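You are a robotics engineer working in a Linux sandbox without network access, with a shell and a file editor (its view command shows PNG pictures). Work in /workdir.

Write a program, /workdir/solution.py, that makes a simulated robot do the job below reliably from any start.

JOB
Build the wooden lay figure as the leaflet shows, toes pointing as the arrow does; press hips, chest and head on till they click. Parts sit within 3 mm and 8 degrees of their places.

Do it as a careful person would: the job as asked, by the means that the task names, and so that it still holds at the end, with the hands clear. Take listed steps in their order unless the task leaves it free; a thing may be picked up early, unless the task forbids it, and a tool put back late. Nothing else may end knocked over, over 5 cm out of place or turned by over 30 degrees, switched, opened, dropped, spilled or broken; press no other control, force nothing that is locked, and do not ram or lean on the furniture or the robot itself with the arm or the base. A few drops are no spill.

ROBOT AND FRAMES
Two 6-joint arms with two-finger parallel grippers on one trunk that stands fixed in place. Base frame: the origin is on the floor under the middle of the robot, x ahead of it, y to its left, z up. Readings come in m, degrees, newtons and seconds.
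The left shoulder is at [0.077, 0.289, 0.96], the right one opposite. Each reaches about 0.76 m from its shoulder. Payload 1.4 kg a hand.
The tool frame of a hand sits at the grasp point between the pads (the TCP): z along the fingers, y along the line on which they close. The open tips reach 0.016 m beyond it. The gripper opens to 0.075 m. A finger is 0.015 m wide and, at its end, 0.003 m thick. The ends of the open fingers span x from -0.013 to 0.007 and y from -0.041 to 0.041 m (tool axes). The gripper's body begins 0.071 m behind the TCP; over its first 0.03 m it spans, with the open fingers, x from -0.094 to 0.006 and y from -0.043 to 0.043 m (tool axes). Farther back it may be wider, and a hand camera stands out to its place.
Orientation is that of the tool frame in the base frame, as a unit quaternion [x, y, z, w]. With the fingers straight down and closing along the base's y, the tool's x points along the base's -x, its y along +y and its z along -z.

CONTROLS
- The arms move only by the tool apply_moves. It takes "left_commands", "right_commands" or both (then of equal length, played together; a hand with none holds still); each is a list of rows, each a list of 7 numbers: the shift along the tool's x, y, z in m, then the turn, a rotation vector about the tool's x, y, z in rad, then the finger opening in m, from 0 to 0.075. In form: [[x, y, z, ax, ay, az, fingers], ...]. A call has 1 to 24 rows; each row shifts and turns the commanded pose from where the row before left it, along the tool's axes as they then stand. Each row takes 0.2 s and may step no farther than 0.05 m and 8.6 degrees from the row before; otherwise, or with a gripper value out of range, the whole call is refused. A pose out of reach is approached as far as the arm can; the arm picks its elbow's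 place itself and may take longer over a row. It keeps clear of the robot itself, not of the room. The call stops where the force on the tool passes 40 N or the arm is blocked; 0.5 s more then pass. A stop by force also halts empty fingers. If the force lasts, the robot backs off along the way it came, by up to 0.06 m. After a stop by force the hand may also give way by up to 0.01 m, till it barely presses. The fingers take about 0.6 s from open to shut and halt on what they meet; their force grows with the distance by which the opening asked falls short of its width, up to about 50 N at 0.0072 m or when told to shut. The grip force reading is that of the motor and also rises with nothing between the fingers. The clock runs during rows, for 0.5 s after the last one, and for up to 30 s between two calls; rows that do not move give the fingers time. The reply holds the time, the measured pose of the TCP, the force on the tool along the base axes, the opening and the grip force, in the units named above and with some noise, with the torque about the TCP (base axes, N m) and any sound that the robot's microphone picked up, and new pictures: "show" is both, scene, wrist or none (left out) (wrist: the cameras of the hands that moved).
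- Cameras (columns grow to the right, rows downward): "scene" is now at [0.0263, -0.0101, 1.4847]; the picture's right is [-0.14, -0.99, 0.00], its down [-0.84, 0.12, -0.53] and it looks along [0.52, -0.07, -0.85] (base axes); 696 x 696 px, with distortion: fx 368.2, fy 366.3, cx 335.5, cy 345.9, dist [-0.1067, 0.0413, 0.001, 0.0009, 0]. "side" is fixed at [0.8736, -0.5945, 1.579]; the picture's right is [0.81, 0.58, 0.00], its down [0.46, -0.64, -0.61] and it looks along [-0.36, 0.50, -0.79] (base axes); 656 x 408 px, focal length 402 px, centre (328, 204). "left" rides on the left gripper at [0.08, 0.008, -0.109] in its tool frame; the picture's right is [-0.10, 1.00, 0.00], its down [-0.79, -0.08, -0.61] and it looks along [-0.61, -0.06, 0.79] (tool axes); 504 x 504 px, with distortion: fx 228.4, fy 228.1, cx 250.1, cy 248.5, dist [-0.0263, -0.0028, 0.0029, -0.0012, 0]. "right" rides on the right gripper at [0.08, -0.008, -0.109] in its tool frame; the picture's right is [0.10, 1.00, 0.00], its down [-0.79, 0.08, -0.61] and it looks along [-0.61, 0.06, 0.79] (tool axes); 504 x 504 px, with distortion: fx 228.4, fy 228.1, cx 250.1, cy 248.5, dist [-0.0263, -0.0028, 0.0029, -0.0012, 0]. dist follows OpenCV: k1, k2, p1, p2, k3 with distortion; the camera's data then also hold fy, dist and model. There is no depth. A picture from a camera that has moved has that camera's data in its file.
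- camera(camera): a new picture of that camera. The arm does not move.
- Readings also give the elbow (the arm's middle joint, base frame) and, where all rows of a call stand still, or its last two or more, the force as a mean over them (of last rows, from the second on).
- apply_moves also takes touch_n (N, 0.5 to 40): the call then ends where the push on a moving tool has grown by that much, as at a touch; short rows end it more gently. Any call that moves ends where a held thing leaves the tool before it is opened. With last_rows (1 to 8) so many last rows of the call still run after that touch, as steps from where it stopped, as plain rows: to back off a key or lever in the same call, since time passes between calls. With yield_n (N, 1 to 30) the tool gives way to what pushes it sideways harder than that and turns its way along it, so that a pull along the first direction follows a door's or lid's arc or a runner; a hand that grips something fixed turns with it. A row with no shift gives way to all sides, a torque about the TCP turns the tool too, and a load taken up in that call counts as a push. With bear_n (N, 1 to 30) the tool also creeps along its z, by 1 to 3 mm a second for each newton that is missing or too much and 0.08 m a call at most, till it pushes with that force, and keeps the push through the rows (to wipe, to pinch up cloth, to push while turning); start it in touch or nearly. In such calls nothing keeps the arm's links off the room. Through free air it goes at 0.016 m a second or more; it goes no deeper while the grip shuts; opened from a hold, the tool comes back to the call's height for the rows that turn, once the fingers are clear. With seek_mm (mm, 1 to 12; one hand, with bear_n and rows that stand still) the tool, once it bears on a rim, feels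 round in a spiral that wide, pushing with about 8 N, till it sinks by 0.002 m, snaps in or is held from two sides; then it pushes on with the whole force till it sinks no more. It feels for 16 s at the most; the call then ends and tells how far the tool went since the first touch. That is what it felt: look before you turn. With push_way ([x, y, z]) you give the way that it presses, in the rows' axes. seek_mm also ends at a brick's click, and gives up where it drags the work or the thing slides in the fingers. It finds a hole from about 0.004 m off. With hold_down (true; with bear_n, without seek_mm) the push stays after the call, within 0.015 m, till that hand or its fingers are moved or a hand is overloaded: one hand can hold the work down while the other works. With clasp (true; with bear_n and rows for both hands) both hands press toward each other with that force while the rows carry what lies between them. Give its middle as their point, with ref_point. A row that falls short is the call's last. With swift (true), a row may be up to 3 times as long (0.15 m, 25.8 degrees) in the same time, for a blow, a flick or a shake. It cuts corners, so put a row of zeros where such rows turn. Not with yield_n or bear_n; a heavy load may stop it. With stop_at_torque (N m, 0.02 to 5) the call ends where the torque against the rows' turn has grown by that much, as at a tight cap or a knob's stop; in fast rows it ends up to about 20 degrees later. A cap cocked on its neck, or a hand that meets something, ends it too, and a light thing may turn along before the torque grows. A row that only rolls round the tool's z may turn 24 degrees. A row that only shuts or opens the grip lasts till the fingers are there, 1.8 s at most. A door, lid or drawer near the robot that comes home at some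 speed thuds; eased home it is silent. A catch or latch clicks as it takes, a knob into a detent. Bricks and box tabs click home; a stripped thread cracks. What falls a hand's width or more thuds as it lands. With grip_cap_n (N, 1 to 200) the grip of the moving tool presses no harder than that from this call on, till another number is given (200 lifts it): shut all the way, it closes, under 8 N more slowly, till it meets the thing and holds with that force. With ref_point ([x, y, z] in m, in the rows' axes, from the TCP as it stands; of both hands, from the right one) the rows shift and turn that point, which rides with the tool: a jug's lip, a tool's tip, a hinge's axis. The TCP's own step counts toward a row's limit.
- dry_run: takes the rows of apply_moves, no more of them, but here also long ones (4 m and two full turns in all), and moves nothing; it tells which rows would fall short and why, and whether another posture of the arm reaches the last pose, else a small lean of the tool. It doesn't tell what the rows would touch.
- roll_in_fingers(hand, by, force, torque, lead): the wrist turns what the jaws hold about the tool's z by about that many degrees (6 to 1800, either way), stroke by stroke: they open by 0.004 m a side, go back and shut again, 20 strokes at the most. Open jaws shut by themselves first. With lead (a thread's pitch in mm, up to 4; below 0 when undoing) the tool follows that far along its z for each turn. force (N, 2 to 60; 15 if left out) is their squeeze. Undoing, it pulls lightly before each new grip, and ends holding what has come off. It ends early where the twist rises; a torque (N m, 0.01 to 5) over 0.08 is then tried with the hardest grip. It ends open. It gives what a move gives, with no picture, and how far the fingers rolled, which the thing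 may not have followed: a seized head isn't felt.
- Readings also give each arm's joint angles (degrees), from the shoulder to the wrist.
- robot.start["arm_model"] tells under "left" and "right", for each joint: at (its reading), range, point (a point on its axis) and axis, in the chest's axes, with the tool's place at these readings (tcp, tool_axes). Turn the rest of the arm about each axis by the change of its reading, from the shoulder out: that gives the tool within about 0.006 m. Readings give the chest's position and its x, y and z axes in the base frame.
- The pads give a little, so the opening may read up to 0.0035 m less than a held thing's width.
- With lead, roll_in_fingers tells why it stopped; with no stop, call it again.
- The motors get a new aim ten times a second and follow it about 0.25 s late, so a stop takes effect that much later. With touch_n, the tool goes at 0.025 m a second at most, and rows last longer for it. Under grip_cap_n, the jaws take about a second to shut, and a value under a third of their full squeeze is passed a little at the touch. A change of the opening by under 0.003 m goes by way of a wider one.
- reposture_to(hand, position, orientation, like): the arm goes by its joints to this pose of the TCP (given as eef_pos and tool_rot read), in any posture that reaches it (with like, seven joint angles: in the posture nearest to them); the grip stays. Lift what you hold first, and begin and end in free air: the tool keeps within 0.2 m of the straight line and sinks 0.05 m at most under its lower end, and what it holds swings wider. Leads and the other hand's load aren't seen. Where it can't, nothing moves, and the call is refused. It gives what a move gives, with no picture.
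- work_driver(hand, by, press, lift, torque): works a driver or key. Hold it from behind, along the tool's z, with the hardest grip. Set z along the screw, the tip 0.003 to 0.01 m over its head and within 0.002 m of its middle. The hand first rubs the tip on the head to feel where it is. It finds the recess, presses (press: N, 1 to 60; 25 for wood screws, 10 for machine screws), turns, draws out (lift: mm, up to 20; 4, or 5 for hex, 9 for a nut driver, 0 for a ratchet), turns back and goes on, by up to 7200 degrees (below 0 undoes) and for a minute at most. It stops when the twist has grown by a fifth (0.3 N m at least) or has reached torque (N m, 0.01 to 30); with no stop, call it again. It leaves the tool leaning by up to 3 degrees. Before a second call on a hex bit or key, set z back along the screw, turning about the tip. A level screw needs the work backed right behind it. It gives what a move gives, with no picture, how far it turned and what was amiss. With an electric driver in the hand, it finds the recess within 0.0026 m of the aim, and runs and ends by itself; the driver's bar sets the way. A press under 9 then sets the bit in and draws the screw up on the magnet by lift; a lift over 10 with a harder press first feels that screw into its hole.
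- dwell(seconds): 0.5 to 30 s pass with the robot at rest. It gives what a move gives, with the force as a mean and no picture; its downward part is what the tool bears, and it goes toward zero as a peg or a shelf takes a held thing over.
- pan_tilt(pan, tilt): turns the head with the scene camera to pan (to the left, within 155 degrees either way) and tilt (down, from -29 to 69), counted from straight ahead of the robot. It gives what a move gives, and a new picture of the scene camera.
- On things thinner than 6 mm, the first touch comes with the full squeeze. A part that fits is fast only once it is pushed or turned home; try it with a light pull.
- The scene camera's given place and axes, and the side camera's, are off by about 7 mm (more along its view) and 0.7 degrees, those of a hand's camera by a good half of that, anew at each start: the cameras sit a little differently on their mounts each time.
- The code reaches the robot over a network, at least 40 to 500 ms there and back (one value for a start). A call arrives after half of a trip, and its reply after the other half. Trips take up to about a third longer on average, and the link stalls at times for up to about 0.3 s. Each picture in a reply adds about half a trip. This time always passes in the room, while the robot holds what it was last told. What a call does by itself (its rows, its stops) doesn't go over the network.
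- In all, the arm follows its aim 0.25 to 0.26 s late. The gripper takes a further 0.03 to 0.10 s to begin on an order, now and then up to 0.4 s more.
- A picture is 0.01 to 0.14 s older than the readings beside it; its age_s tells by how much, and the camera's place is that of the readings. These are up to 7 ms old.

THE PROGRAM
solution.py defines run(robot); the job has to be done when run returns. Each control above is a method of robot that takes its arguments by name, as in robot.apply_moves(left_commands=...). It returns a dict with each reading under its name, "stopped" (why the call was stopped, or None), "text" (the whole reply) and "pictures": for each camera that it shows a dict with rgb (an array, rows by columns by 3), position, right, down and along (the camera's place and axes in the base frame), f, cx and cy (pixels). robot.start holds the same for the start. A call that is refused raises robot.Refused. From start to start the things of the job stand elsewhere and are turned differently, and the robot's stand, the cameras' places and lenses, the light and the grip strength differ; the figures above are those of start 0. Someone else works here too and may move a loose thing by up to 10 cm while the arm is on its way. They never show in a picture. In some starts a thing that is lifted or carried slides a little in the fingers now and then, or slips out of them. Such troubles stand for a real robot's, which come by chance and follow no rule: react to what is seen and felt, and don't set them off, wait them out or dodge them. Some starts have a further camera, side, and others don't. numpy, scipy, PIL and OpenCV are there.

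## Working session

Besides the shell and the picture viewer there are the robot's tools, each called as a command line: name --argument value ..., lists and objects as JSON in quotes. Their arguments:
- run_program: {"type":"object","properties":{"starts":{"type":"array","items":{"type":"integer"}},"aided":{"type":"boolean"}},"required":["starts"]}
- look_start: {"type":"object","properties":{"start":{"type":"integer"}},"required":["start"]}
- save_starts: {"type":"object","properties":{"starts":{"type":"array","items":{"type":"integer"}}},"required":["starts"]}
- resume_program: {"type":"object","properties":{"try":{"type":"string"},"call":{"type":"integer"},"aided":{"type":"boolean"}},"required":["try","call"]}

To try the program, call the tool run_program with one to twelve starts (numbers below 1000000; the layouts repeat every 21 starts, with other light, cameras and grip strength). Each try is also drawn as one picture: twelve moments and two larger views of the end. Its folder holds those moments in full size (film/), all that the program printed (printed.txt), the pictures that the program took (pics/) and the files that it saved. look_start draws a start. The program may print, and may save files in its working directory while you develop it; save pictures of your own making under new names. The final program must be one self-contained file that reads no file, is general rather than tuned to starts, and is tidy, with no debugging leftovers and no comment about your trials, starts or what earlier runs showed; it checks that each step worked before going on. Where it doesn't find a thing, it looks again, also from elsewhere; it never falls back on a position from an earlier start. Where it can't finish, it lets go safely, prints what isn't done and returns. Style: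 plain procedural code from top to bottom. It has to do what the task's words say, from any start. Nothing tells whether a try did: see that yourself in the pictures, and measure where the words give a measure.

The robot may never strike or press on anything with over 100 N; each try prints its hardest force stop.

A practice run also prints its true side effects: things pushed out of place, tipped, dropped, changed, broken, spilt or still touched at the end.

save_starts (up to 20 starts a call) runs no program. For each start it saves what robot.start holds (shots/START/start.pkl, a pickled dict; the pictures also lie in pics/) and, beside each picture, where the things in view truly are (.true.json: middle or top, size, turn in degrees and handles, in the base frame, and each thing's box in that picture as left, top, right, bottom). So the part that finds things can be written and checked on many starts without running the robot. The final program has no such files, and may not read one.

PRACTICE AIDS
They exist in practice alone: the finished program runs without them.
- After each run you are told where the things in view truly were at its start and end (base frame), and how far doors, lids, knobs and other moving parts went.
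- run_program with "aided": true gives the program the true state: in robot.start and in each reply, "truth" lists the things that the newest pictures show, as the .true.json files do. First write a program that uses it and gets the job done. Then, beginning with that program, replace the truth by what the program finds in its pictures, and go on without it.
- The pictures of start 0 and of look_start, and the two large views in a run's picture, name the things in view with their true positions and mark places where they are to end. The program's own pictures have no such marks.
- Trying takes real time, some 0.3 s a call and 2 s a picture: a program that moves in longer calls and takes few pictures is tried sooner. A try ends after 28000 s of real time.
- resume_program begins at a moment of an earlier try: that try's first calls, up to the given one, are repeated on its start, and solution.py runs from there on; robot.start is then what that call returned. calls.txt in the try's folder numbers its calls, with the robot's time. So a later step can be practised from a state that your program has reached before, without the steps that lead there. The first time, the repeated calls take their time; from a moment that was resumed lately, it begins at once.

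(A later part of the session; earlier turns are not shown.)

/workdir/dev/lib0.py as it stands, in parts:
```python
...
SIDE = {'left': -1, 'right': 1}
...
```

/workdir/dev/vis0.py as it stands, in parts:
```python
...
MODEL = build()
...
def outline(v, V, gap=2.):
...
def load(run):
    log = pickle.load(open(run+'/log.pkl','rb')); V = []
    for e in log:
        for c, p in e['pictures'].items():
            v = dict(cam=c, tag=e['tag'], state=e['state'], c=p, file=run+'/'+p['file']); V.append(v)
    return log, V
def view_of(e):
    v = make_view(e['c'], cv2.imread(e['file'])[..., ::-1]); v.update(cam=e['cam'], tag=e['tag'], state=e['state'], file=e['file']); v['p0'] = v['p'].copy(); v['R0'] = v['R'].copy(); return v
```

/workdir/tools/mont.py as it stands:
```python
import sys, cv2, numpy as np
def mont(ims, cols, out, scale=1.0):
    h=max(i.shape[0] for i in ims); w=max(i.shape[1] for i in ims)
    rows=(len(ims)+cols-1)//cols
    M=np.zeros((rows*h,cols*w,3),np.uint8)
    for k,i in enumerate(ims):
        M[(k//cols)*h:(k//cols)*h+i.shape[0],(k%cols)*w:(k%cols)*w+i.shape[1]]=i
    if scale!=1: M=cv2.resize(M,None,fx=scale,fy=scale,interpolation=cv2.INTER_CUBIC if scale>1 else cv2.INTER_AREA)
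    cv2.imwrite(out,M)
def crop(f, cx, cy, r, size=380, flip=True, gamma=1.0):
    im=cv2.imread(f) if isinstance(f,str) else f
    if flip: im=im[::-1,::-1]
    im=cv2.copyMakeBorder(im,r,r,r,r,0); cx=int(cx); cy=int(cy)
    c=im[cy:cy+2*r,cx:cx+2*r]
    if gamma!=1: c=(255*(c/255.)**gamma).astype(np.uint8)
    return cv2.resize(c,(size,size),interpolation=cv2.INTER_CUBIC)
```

View /workdir/start0/pics/000_scene.png

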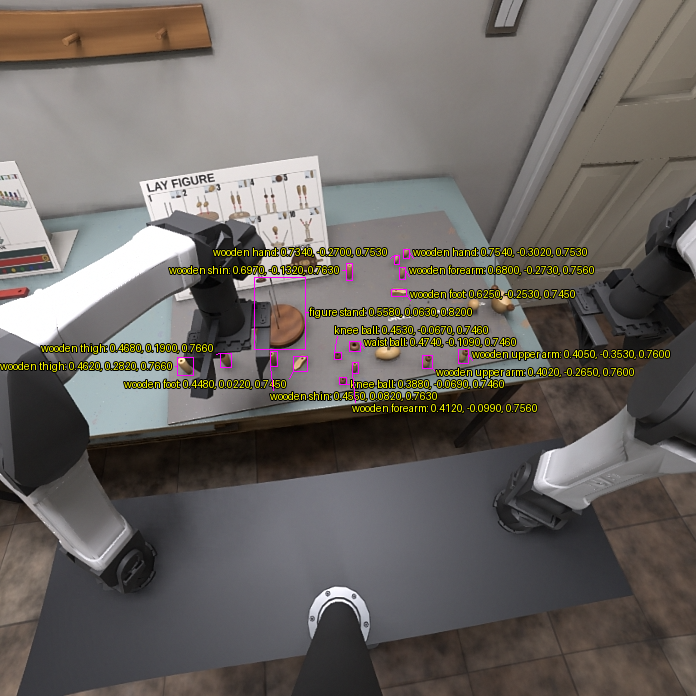

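```bash
cd /workdir; cat solution.py; ls view; ls runs/005_start0 | head -120; ls runs/003_start0 | head -80
```

```text
import sys; sys.path.insert(0,'/workdir/dev')
from lib0 import *
np.set_printoptions(precision=4, suppress=True)
PARK={h:(np.array([.25,-.45*SIDE[h],.98]),tool_frame(-35*SIDE[h],0)) for h in SIDE}
JOBS={'right':[('upper',(.402,-.265,.739+.018),0,25,.009),('knee',(.388,-.069,.739+.0075),50,25,.011),('fore',(.412,-.099,.739+.02),35,25,.009),('hips',(.4408,-.1856,.739+.014),4+90-90,25,.008),('waist',(.474,-.109,.739+.0075),60,25,.011),('head',(.5395,-.4216,.739+.03),0,30,.006),('chest',(.5414,-.4957,.739+.018),-75.4,42,.010),('hand',(.734,-.27,.739+.017),0,52,.009)],
      'left':[('thigh',(.462,.282,.739+.035),0,30,.007),('shin',(.455,.082,.739+.033),-40,30,.007),('foot',(.448,.022,.739+.007),-47,15,.011)]}
def run(robot):
    init(robot); note(robot.start,'start')
    for h in SIDE: jmove(h,*PARK[h])
    for h in ('right','left'):
        o='left' if h=='right' else 'right'; s=SIDE[h]
        D=np.array([.38,-.05*s,1.02])
        jmove(h,np.array([.36,-.3*s,1.0]),tool_frame(0,30))
        Ro=tool_frame(-90*s,78); co=D+[0,.105*s,.005]
        tj(o,co-Ro@CAM_AT[o],Ro)
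        for name,c,az,t,d in JOBS[h]:
            if name=='hips': az=4
            R=tool_frame(az,t); p=np.array(c)-d*R[:,2]
            if name=='hips': w=.075
            elif name=='chest': w=.075
            else: w=.045
            if name=='hips': R=tool_frame(94,10); p=np.array(c)-d*R[:,2]; w=.06
            up=np.array([0,0,.06]) if name!='chest' else np.array([-.012,.045,.04])
            tj(h,p+up+[0,0,.08],R,w); tl(h,p+up,R,n=2); shot(h,name+'_pre')
            tl(h,p,R,step=.02); shot(h,name+'_at')
            r=grip(h,0.); r=grip(h,0.); print(name,r[h+'_opening'],r[h+'_finger_force'],true_pose(h)[0]-p); shot(h,name+'_shut')
            tl(h,p+[0,0,.1],R,n=1)
            tj(h,D+[0,-.1*s,0],tool_frame(0,40))
            for k,Rd in enumerate([tool_frame(0,35),tool_frame(45*s,60),tool_frame(40*s,85,80*s)]):
                if name=='chest' and k==2: Rd=tool_frame(30*s,85,80*s)
                if tj(h,D-(0 if name!='chest' else np.array([0,.04*s,0]))-d*Rd[:,2],Rd): shot(o,name+'_show')
            shot(h,name+'_held'); print('  ',S['r'][h+'_opening'])
            tj(h,D+[0,-.1*s,0],tool_frame(0,40))
            tj(h,p+[0,0,.1],R); tl(h,p+[0,0,.001],R,step=.02,n=2); grip(h,w); tl(h,p+up,R,n=1); tl(h,p+up+[0,0,.08],R,n=1)
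        jmove(h,*PARK[h]); jmove(o,np.array([.36,.3*s,1.0]),tool_frame(0,30)); jmove(o,*PARK[o])
if __name__=='__main__':
    for h in ('right','left'):
        o='left' if h=='right' else 'right'; s=SIDE[h]; D=np.array([.38,-.05*s,1.02])
        Ro=tool_frame(-90*s,78); co=D+[0,.105*s,.005]; print(ik(o,co-Ro@CAM_AT[o],Ro))
        for Rd in [tool_frame(0,35),tool_frame(45*s,60),tool_frame(40*s,85,80*s)]: print(ik(h,D,Rd),Rd[:,0])
        for name,c,az,t,d in JOBS[h]:
            R=tool_frame(az,t) if name!='hips' else tool_frame(94,10); p=np.array(c)-d*R[:,2]; print(name,[ik(h,p+[0,0,z],R) is not None for z in (0,.06,.14)])
a.png
b.png
c.png
leaf.png
m0.png
m1.png
m2.png
calls.txt
film
film.png
log.pkl
p000_scene_start.png
p001_right_start.png
p002_left_start.png
p003_side_start.png
p004_right_upper_pre.png
p005_right_upper_at.png
p006_right_upper_shut.png
p007_left_upper_show.png
p008_left_upper_show.png
p009_left_upper_show.png
p010_right_upper_held.png
p011_right_knee_pre.png
p012_right_knee_at.png
p013_right_knee_shut.png
p014_left_knee_show.png
p015_left_knee_show.png
p016_left_knee_show.png
p017_right_knee_held.png
p018_right_fore_pre.png
p019_right_fore_at.png
p020_right_fore_shut.png
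p021_left_fore_show.png
p022_left_fore_show.png
p023_left_fore_show.png
p024_right_fore_held.png
p025_right_hips_pre.png
p026_right_hips_at.png
p027_right_hips_shut.png
p028_left_hips_show.png
p029_left_hips_show.png
p030_left_hips_show.png
p031_right_hips_held.png
p032_right_waist_pre.png
p033_right_waist_at.png
p034_right_waist_shut.png
p035_left_waist_show.png
p036_left_waist_show.png
p037_left_waist_show.png
p038_right_waist_held.png
p039_right_head_pre.png
p040_right_head_at.png
p041_right_head_shut.png
p042_left_head_show.png
p043_left_head_show.png
p044_left_head_show.png
p045_right_head_held.png
p046_right_chest_pre.png
p047_right_chest_at.png
p048_right_chest_shut.png
p049_left_chest_show.png
p050_left_chest_show.png
p051_left_chest_show.png
p052_right_chest_held.png
p053_right_hand_pre.png
p054_right_hand_at.png
p055_right_hand_shut.png
p056_left_hand_show.png
p057_left_hand_show.png
p058_left_hand_show.png
p059_right_hand_held.png
p060_left_thigh_pre.png
p061_left_thigh_at.png
p062_left_thigh_shut.png
p063_right_thigh_show.png
p064_right_thigh_show.png
p065_right_thigh_show.png
p066_left_thigh_held.png
p067_left_shin_pre.png
p068_left_shin_at.png
p069_left_shin_shut.png
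p070_right_shin_show.png
p071_right_shin_show.png
p072_right_shin_show.png
p073_left_shin_held.png
p074_left_foot_pre.png
p075_left_foot_at.png
p076_left_foot_shut.png
p077_right_foot_show.png
p078_right_foot_show.png
p079_right_foot_show.png
p080_left_foot_held.png
pics
printed.txt
solution.py
calls.txt
film
film.png
log.pkl
p000_scene_start.png
p001_right_start.png
p002_left_start.png
p003_side_start.png
p004_left_leaf.png
p005_left_leaf.png
p006_left_leaf.png
p007_left_leaf.png
p008_left_leaf.png
p009_left_leaf.png
p010_left_stand.png
p011_left_stand.png
p012_left_thigh.png
p013_left_shin.png
p014_right_wide.png
p015_right_hips.png
p016_right_hips.png
p017_right_balls.png
p018_right_uarm.png
p019_right_head.png
p020_right_chest.png
p021_right_foot.png
p022_right_hands.png
p023_scene_pic.png
p024_side_pic.png
pics
printed.txt
solution.py
```

View /workdir/view/leaf.png

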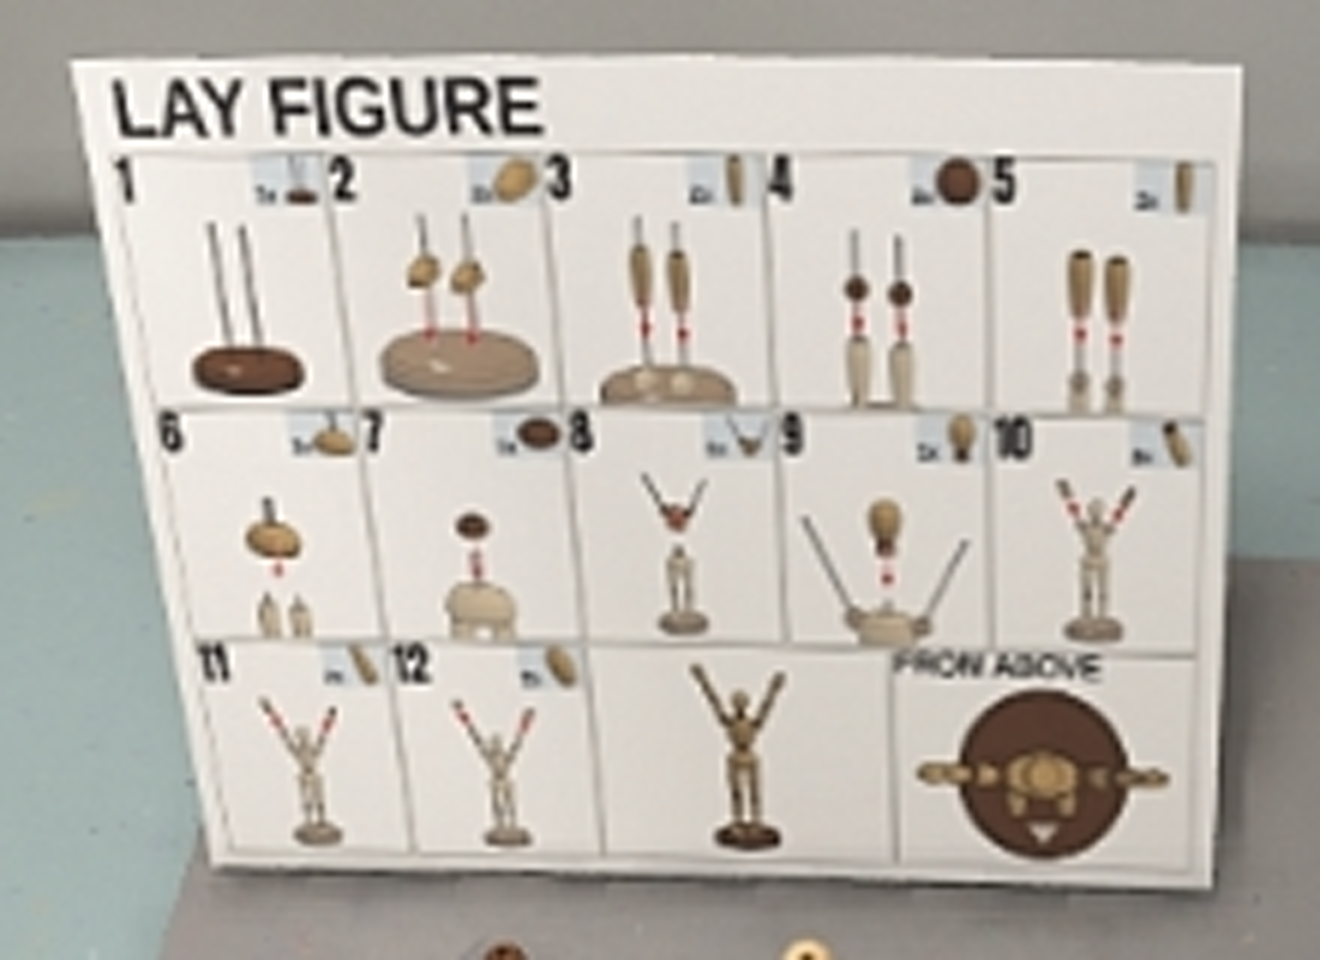

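```bash
cd /workdir; python -c "
import sys; sys.path.insert(0,'tools')
from mont import *
import glob
d='runs/003_start0/'
fs=['p010_left_stand.png','p011_left_stand.png','p015_right_hips.png','p019_right_head.png','p020_right_chest.png','p021_right_foot.png']
mont([cv2.imread(d+f)[::-1,::-1] for f in fs],3,'view/a.png',1.0)
d='runs/005_start0/'
fs=['p004_right_upper_pre.png','p006_right_upper_shut.png','p007_left_upper_show.png','p008_left_upper_show.png','p028_left_hips_show.png','p046_right_chest_pre.png']
mont([cv2.imread(d+f)[::-1,::-1] for f in fs],3,'view/b.png',1.0)
"
```

```text
(no output)
```

View /workdir/view/a.png

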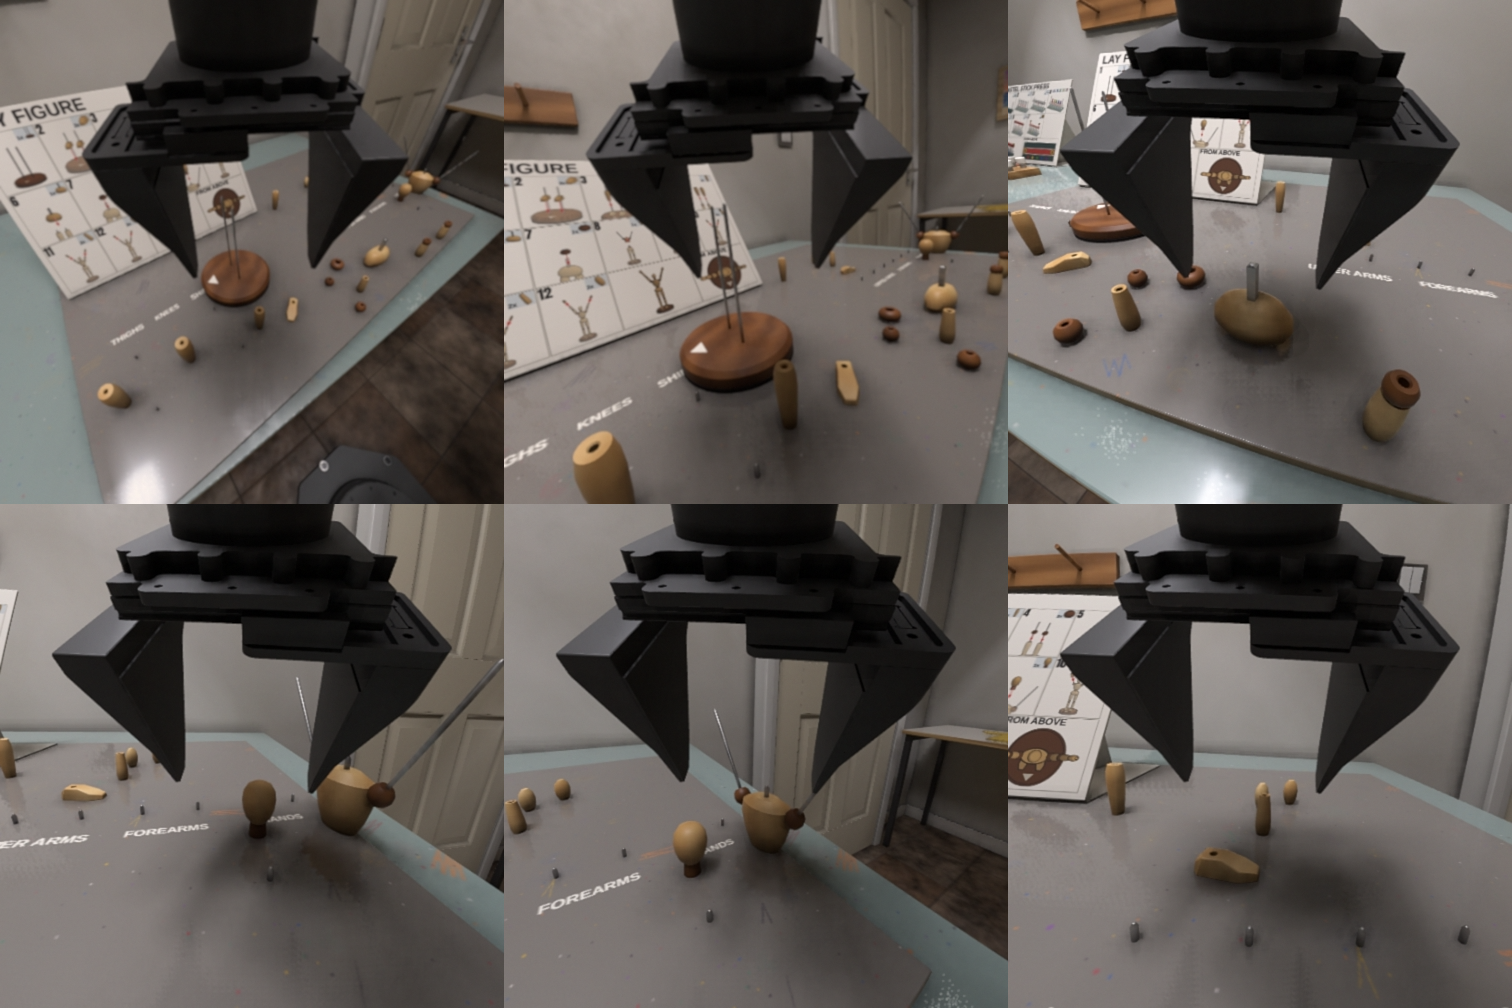

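View /workdir/view/b.png

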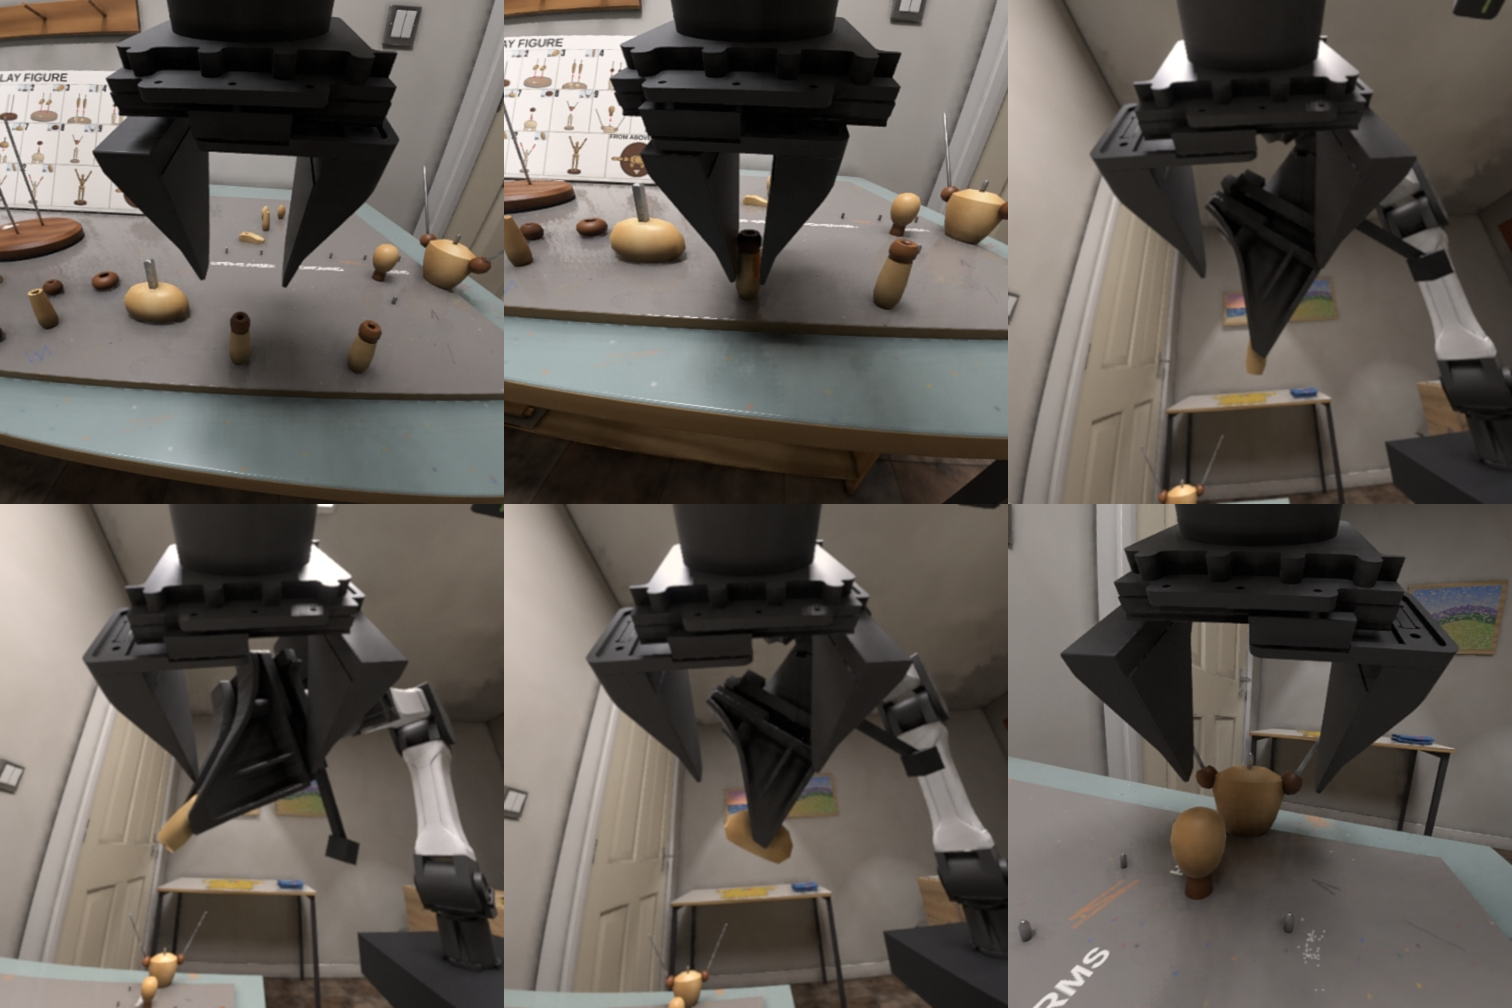

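```bash
cd /workdir; cat dev/cal1.py; cat dev/cal3.py; python - <<'E'
import json,glob
for s in range(20):
    t=json.load(open(glob.glob(f'shots/{s}/pics/*scene.true.json')[0]))
    L=t if isinstance(t,list) else t.get('things',t)
    print(s,[ (x['foot_top_z']) for x in L if 'stand' in x['name']], sorted(set(x['foot_top_z'][0] for x in L)))
print(L[0])
E
head -30 runs/005_start0/calls.txt
```

```text
import sys; sys.path.insert(0,'/workdir/dev'); sys.path.insert(0,'/workdir/tools')
from vis0 import *; from mont import *
np.set_printoptions(precision=2, suppress=True, linewidth=180)
run=sys.argv[1]; log,E=load(run)
things=[thing_from_truth(t) for t in log[0]['truth']]
if run.endswith('13'): things=things[1:]
for t in things: t['sig']=[3e-4,3e-4,1e-4,1e-4,1e-4,.005]
views=[view_of(e) for e in E if e['tag']=='cal']
for v in views:
    v['sig']=[.03]*3+[.1]*3; sc=coarse(v,things)
    T=[dict(t,sig=[1e-5]*6) for t in things]
    n,b,m,sd=adjust([v],T,(10,8,6,4,3,2))
    v['q']=(sc,n,m)
n,b,m,sd=adjust(views,things,(3,2,2)); print(n,b,m)
out=[]
for v,s in zip(views,sd):
    h=v['cam']; S['r']=v['state']; p,R=pose(h); q=joints(h)
    dR=v['R']@v['R0'].T; pt=v['p']+dR@(p-v['p0'])
    print(h[0],np.degrees(q).round(),'dTCP',(pt-p)*1e3,'dRot(tool)',np.degrees(R.T@logm(dR)),'sd',(s[:3].max()*1e3).round(1),np.array(v['q']))
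    out.append(dict(h=h,q=q,p=p,R=R,cp=v['p'],cR=v['R'],cp0=v['p0'],cR0=v['R0'],sd=s,file=v['file']))
pickle.dump((out,things),open(run+'/cal.pkl','wb'))
mont([draw(v,things,1)[::-1,::-1] for v in views[::3]],4,'view/a.png')
import sys; sys.path.insert(0,'/workdir/dev')
from cal2 import *
def prep(run):
    out,things=pickle.load(open(run+'/cal.pkl','rb')); log,E=load(run); E={e['file']:e for e in E}
    for o in out:
        v=view_of(E[o['file']]); v['p']=o['cp']; v['R']=o['cR']; J=[];D=[];I=[]
        for i,X,n,d,uv in measure(v,things,2):
            G=pull(v,X,n); u=(uv-v['c']); r2=((u/v['f'])**2).sum(1); un=(u*n).sum(1)
            T=np.zeros((len(d),3*len(things)+1)); T[:,3*i:3*i+3]=G; T[:,-1]=1
            w=np.sqrt(1/(1+(d/.5)**2)/max(1,len(d)/12))
            J.append(np.c_[-G,-np.cross(X-v['p'],G),un,un*r2,n,T]*w[:,None]); D.append(d*w)
        o['J']=np.vstack(J); o['d']=np.concatenate(D)
    return out,len(things)
def fit3(O,nt,terms,intr,verbose=False):
    Hs=[];gs=[];Ms=[];ys=[];As=[]
    for o in O:
        C,sg,nm=cols(o,terms); y0=np.r_[o['cp']-o['cp0'],logm(o['cR']@o['cR0'].T)]
        M=np.c_[o['J'][:,:6]@C,o['J'][:,6:]]; y=o['d']+o['J'][:,:6]@y0; Ms.append(M); ys.append(y); As.append((C,y0))
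        Hs.append(M.T@M/.3**2); gs.append(M.T@y/.3**2)
    s=np.r_[sg,np.array([.02,.02,3,3])*(1 if intr else 1e-6),[3e-4]*(3*nt),.3]; H=sum(Hs)+np.diag(1/s**2); g=sum(gs); x=np.linalg.solve(H,g); res=[]; px=[]
    for o,Hi,gi,M,y in zip(O,Hs,gs,Ms,ys):
        xi=np.linalg.solve(H-Hi,g-gi); r=y-M@xi; Jp=o['J'][:,:6]
        e=np.linalg.solve(Jp.T@Jp/.09+np.diag(1/np.array([.003]*3+[.004]*3)**2),Jp.T@r/.09)
        res.append(np.r_[e[:3]+np.cross(e[3:],o['p']-o['cp0']),e[3:]]); px.append(np.sqrt(np.mean((Jp@e)**2)))
    res=np.array(res)
    print('   ',terms,intr,'LOO TCP mm',np.sqrt((res[:,:3]**2).mean(0))*1e3,'deg',np.degrees(np.sqrt((res[:,3:]**2).mean(0))),'px %.2f'%np.mean(px),'intr',x[len(sg):len(sg)+4]*[100,100,1,1])
    if verbose: print('       ',{n:round(float(v*(1e3 if n[0]=='t' or n[:2]=='ct' else 57.3)),2) for n,v in zip(nm,x)})
    return res
if __name__=='__main__':
  for run in sys.argv[1:]:
    out,nt=prep(run)
    for h in SIDE:
        O=[o for o in out if o['h']==h]; print(run,h,len(O))
        for terms,intr in ((['off'],0),(['off'],1),(['off','sag'],0),(['off','geo'],0),(['off','sag','geo'],0),(['off','sag','geo'],1),(['off','sag','geo','gain','play','sin'],1)): r=fit3(O,nt,terms,intr)
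        if run.endswith('0'):
            for o,e in zip(O,r): print('      ',np.degrees(o['q']).round(),e[:3]*1e3,np.degrees(e[3:]))
0 [[0.739, 0.902]] [0.739]
1 [[0.739, 0.902]] [0.725, 0.73, 0.739]
2 [[0.739, 0.902]] [0.727, 0.739]
3 [[0.739, 0.902]] [0.73, 0.739]
4 [[0.739, 0.902]] [0.73, 0.739]
5 [[0.739, 0.902]] [0.73, 0.739]
6 [[0.739, 0.902]] [0.73, 0.739]
7 [[0.739, 0.902]] [0.73, 0.739]
8 [[0.739, 0.902]] [0.73, 0.739]
9 [[0.739, 0.902]] [0.73, 0.739]
10 [[0.739, 0.902]] [0.724, 0.73, 0.739]
11 [[0.739, 0.902]] [0.73, 0.739]
12 [[0.739, 0.902]] [0.726, 0.73, 0.739]
13 [[0.739, 0.902]] [0.739]
14 [[0.739, 0.902]] [0.723, 0.73, 0.739]
15 [[0.739, 0.902]] [0.739]
16 [[0.739, 0.902]] [0.739]
17 [[0.739, 0.902]] [0.73, 0.739]
18 [[0.739, 0.902]] [0.739]
19 [[0.739, 0.902]] [0.739]
{'name': 'figure stand', 'centre': [0.581, -0.057, 0.82], 'size': [0.124, 0.124, 0.163], 'yaw': 175.0, 'tilt': 0, 'foot_top_z': [0.739, 0.902], 'box': [332, 295, 384, 368]}
1 2.9 s apply_moves
2 4.5 s apply_moves
3 6.4 s apply_moves
4 10.8 s apply_moves
5 12.1 s apply_moves
6 13.3 s apply_moves
7 14.1 s apply_moves
8 14.2 s camera
9 15.7 s apply_moves
10 16.5 s apply_moves
11 17.3 s apply_moves
12 17.4 s camera
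13 18.8 s apply_moves
14 19.6 s apply_moves
15 19.7 s camera
16 21.0 s apply_moves
17 22.7 s apply_moves
18 23.9 s apply_moves
19 24.0 s camera
20 26.4 s apply_moves
21 26.5 s camera
22 29.5 s apply_moves
23 29.6 s camera
24 29.8 s camera
25 33.4 s apply_moves
26 35.0 s apply_moves
27 36.8 s apply_moves
28 37.7 s apply_moves
29 38.7 s apply_moves
30 39.7 s apply_moves
```

```bash
cd /workdir; python -c "
import sys; sys.path.insert(0,'tools')
from mont import *
d='runs/003_start0/'; e='runs/005_start0/'
L=[(d+'p015_right_hips.png',245,305,62),(e+'p006_right_upper_shut.png',143,225,55),(e+'p028_left_hips_show.png',254,325,55),(e+'p026_right_hips_at.png',250,290,70),
(d+'p019_right_head.png',345,295,65),(d+'p020_right_chest.png',265,305,60),(e+'p046_right_chest_pre.png',240,295,70),(e+'p046_right_chest_pre.png',190,350,60),
(d+'p021_right_foot.png',218,362,45),(d+'p011_left_stand.png',232,330,75),(d+'p011_left_stand.png',220,240,50),(d+'p015_right_hips.png',385,405,50)]
mont([crop(f,x,y,r,gamma=.75) for f,x,y,r in L],4,'view/a.png',1.0)
"
```

```text
(no output)
```

View /workdir/view/a.png

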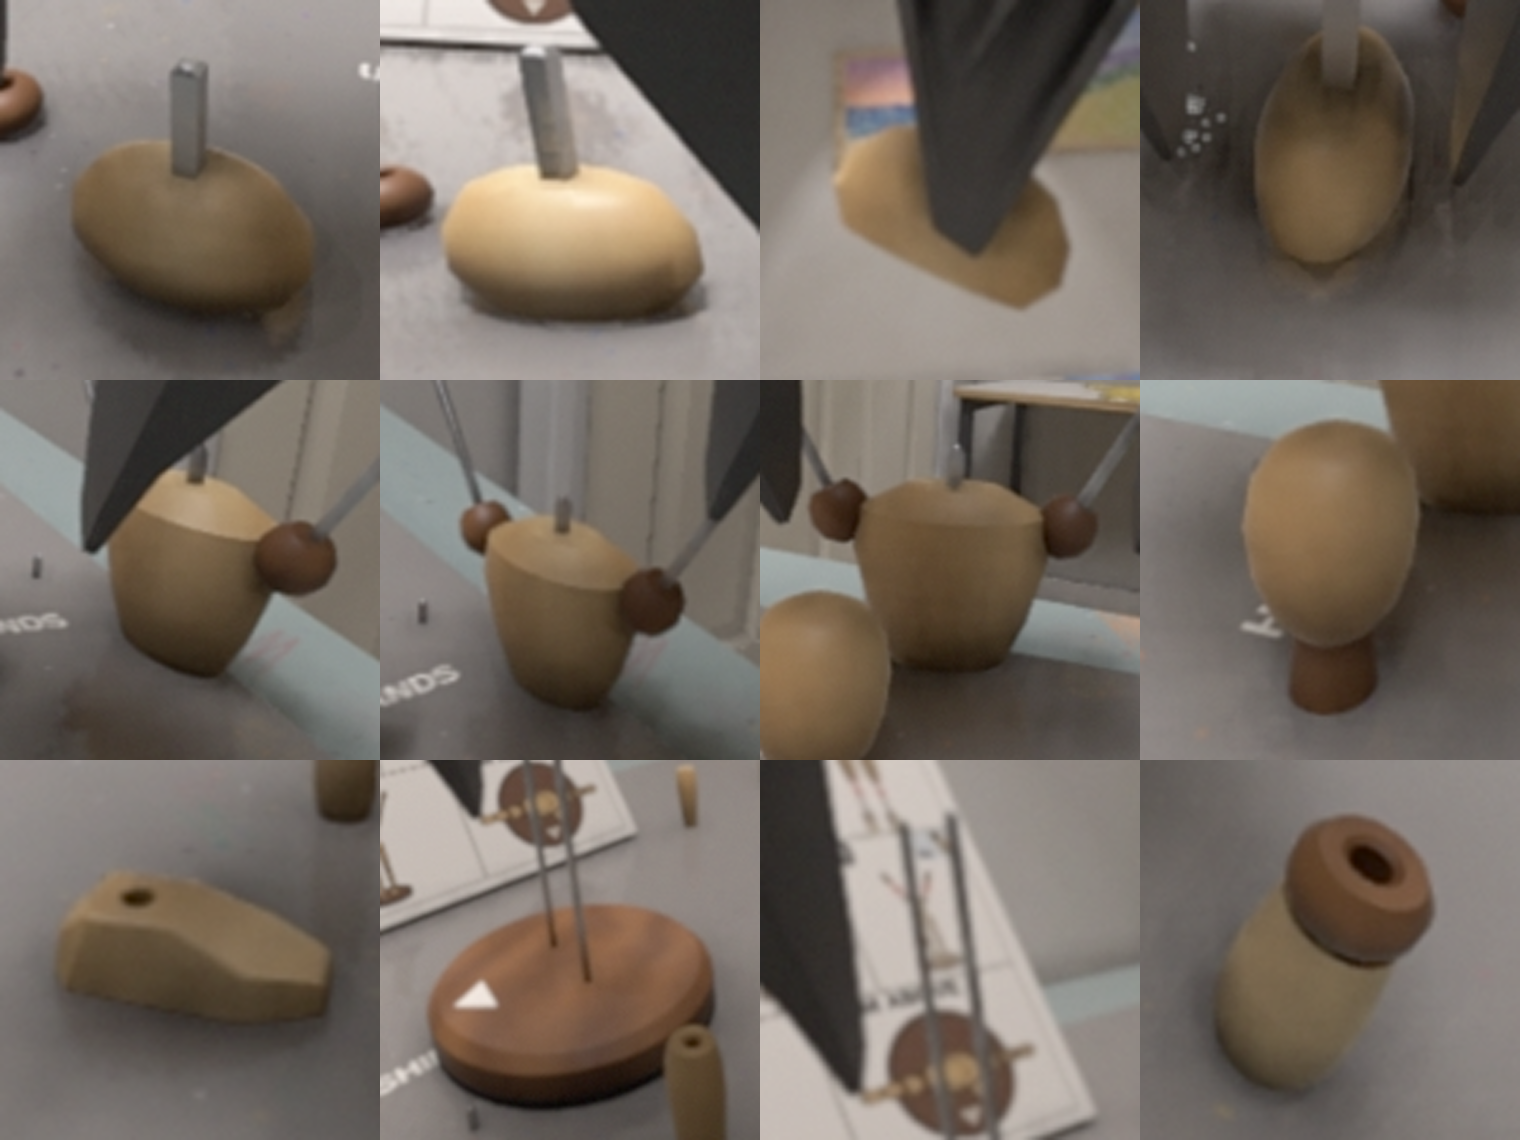

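```bash
cd /workdir; cat > dev/col1.py <<'E'
import sys; sys.path.insert(0,'/workdir/dev'); sys.path.insert(0,'/workdir/tools')
from vis0 import *; from mont import *
import json
np.set_printoptions(precision=3, suppress=True, linewidth=180)
for run in ['runs/004_start0','runs/004_start4','runs/004_start13']:
    out,things=pickle.load(open(run+'/cal.pkl','rb')); log,E=load(run); E={e['file']:e for e in E}
    for h in SIDE:
        acc={'L':[],'D':[],'disc':[]}; wbs=[]
        for o in out:
            if o['h']!=h: continue
            v=view_of(E[o['file']]); v['p']=o['cp']; v['R']=o['cR']
            im=v['rgb'].astype(np.float32)+2; wbs.append(np.log(v['wb'][0,0]/im[0,0]))
            L=np.log(cv2.GaussianBlur(v['wb'],(0,0),.6)); ab=np.dstack([L[...,0]-L[...,1],L[...,1]-L[...,2],v['wb'][...,0]])
            for t in things:
                for k,V in enumerate(MODEL[t['kind']]):
                    oo=outline(v,V@t['R'].T+t['p'])
                    if not oo: continue
                    m=np.zeros(im.shape[:2],np.uint8); cv2.fillConvexPoly(m,np.round(oo['hull']).astype(np.int32),1); m=cv2.erode(m,np.ones((4,4)))
                    x=ab[m>0]; x=x[x[:,0]+x[:,1]>.2]
                    acc['disc' if t['kind']=='stand' else 'D' if t['kind'] in('knee','waist') or k==1 else 'L'].append(x)
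        print(run,h,'wb',np.mean(wbs,0),np.std(wbs,0))
        for k,x in acc.items():
            if x: x=np.vstack(x); print('   ',k,len(x),'a',np.percentile(x[:,0],[5,25,50,75,95]),'b',np.percentile(x[:,1],[5,25,50,75,95]),'R',np.percentile(x[:,2],[5,50,95]).round())
ims=[]
for s in range(20):
    im=cv2.imread(f'shots/{s}/pics/'+[f for f in sorted(__import__('os').listdir(f'shots/{s}/pics')) if f.endswith('scene.png')][0]); ims.append(im[130:470,60:640])
mont(ims,4,'view/a.png',.68)
E
OMP_NUM_THREADS=1 python dev/col1.py
```

```text
runs/004_start0 left wb [-0.065  0.     0.045] [0. 0. 0.]
    L 25255 a [0.102 0.138 0.169 0.205 0.245] b [0.184 0.239 0.294 0.353 0.424] R [ 67. 134. 226.]
    D 4592 a [0.183 0.289 0.356 0.39  0.435] b [0.111 0.214 0.308 0.383 0.462] R [ 57. 100. 136.]
    disc 67123 a [0.279 0.326 0.346 0.368 0.412] b [0.189 0.252 0.29  0.331 0.427] R [ 71. 115. 143.]
runs/004_start0 right wb [-0.046  0.     0.025] [0.003 0.    0.   ]
    L 21588 a [0.108 0.153 0.182 0.22  0.266] b [0.192 0.282 0.332 0.376 0.437] R [ 60. 116. 216.]
    D 8553 a [0.204 0.301 0.359 0.399 0.552] b [0.124 0.228 0.315 0.399 0.524] R [ 40.  95. 143.]
    disc 40399 a [0.295 0.339 0.358 0.377 0.424] b [0.217 0.281 0.316 0.352 0.424] R [ 59. 128. 150.]
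runs/004_start4 left wb [-0.026  0.     0.045] [0.002 0.    0.   ]
    L 24258 a [0.087 0.139 0.176 0.201 0.246] b [0.195 0.265 0.319 0.356 0.424] R [ 74. 140. 247.]
    D 5190 a [0.198 0.302 0.358 0.392 0.494] b [0.121 0.233 0.32  0.385 0.493] R [ 51. 111. 158.]
    disc 118297 a [0.235 0.283 0.317 0.346 0.405] b [0.128 0.189 0.242 0.298 0.423] R [ 83. 136. 173.]
runs/004_start4 right wb [-0.016  0.     0.045] [0.002 0.    0.   ]
    L 17817 a [0.083 0.143 0.181 0.224 0.266] b [0.191 0.284 0.333 0.379 0.44 ] R [ 70. 128. 227.]
    D 5740 a [0.189 0.294 0.352 0.391 0.477] b [0.12  0.226 0.309 0.391 0.488] R [ 38. 107. 153.]
    disc 44203 a [0.276 0.318 0.341 0.366 0.415] b [0.195 0.255 0.296 0.34  0.434] R [ 86. 143. 165.]
runs/004_start13 left wb [-0.025  0.     0.046] [0.    0.    0.002]
    L 33355 a [0.073 0.134 0.171 0.198 0.227] b [0.191 0.267 0.313 0.356 0.403] R [ 83. 154. 250.]
    D 3566 a [0.169 0.247 0.314 0.363 0.405] b [0.104 0.178 0.261 0.345 0.434] R [ 75. 118. 157.]
runs/004_start13 right wb [-0.045  0.     0.065] [0. 0. 0.]
    L 13860 a [0.076 0.145 0.18  0.208 0.25 ] b [0.198 0.279 0.33  0.366 0.432] R [ 75. 133. 232.]
    D 4985 a [0.217 0.309 0.362 0.398 0.578] b [0.137 0.245 0.332 0.41  0.652] R [ 38. 102. 142.]
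```

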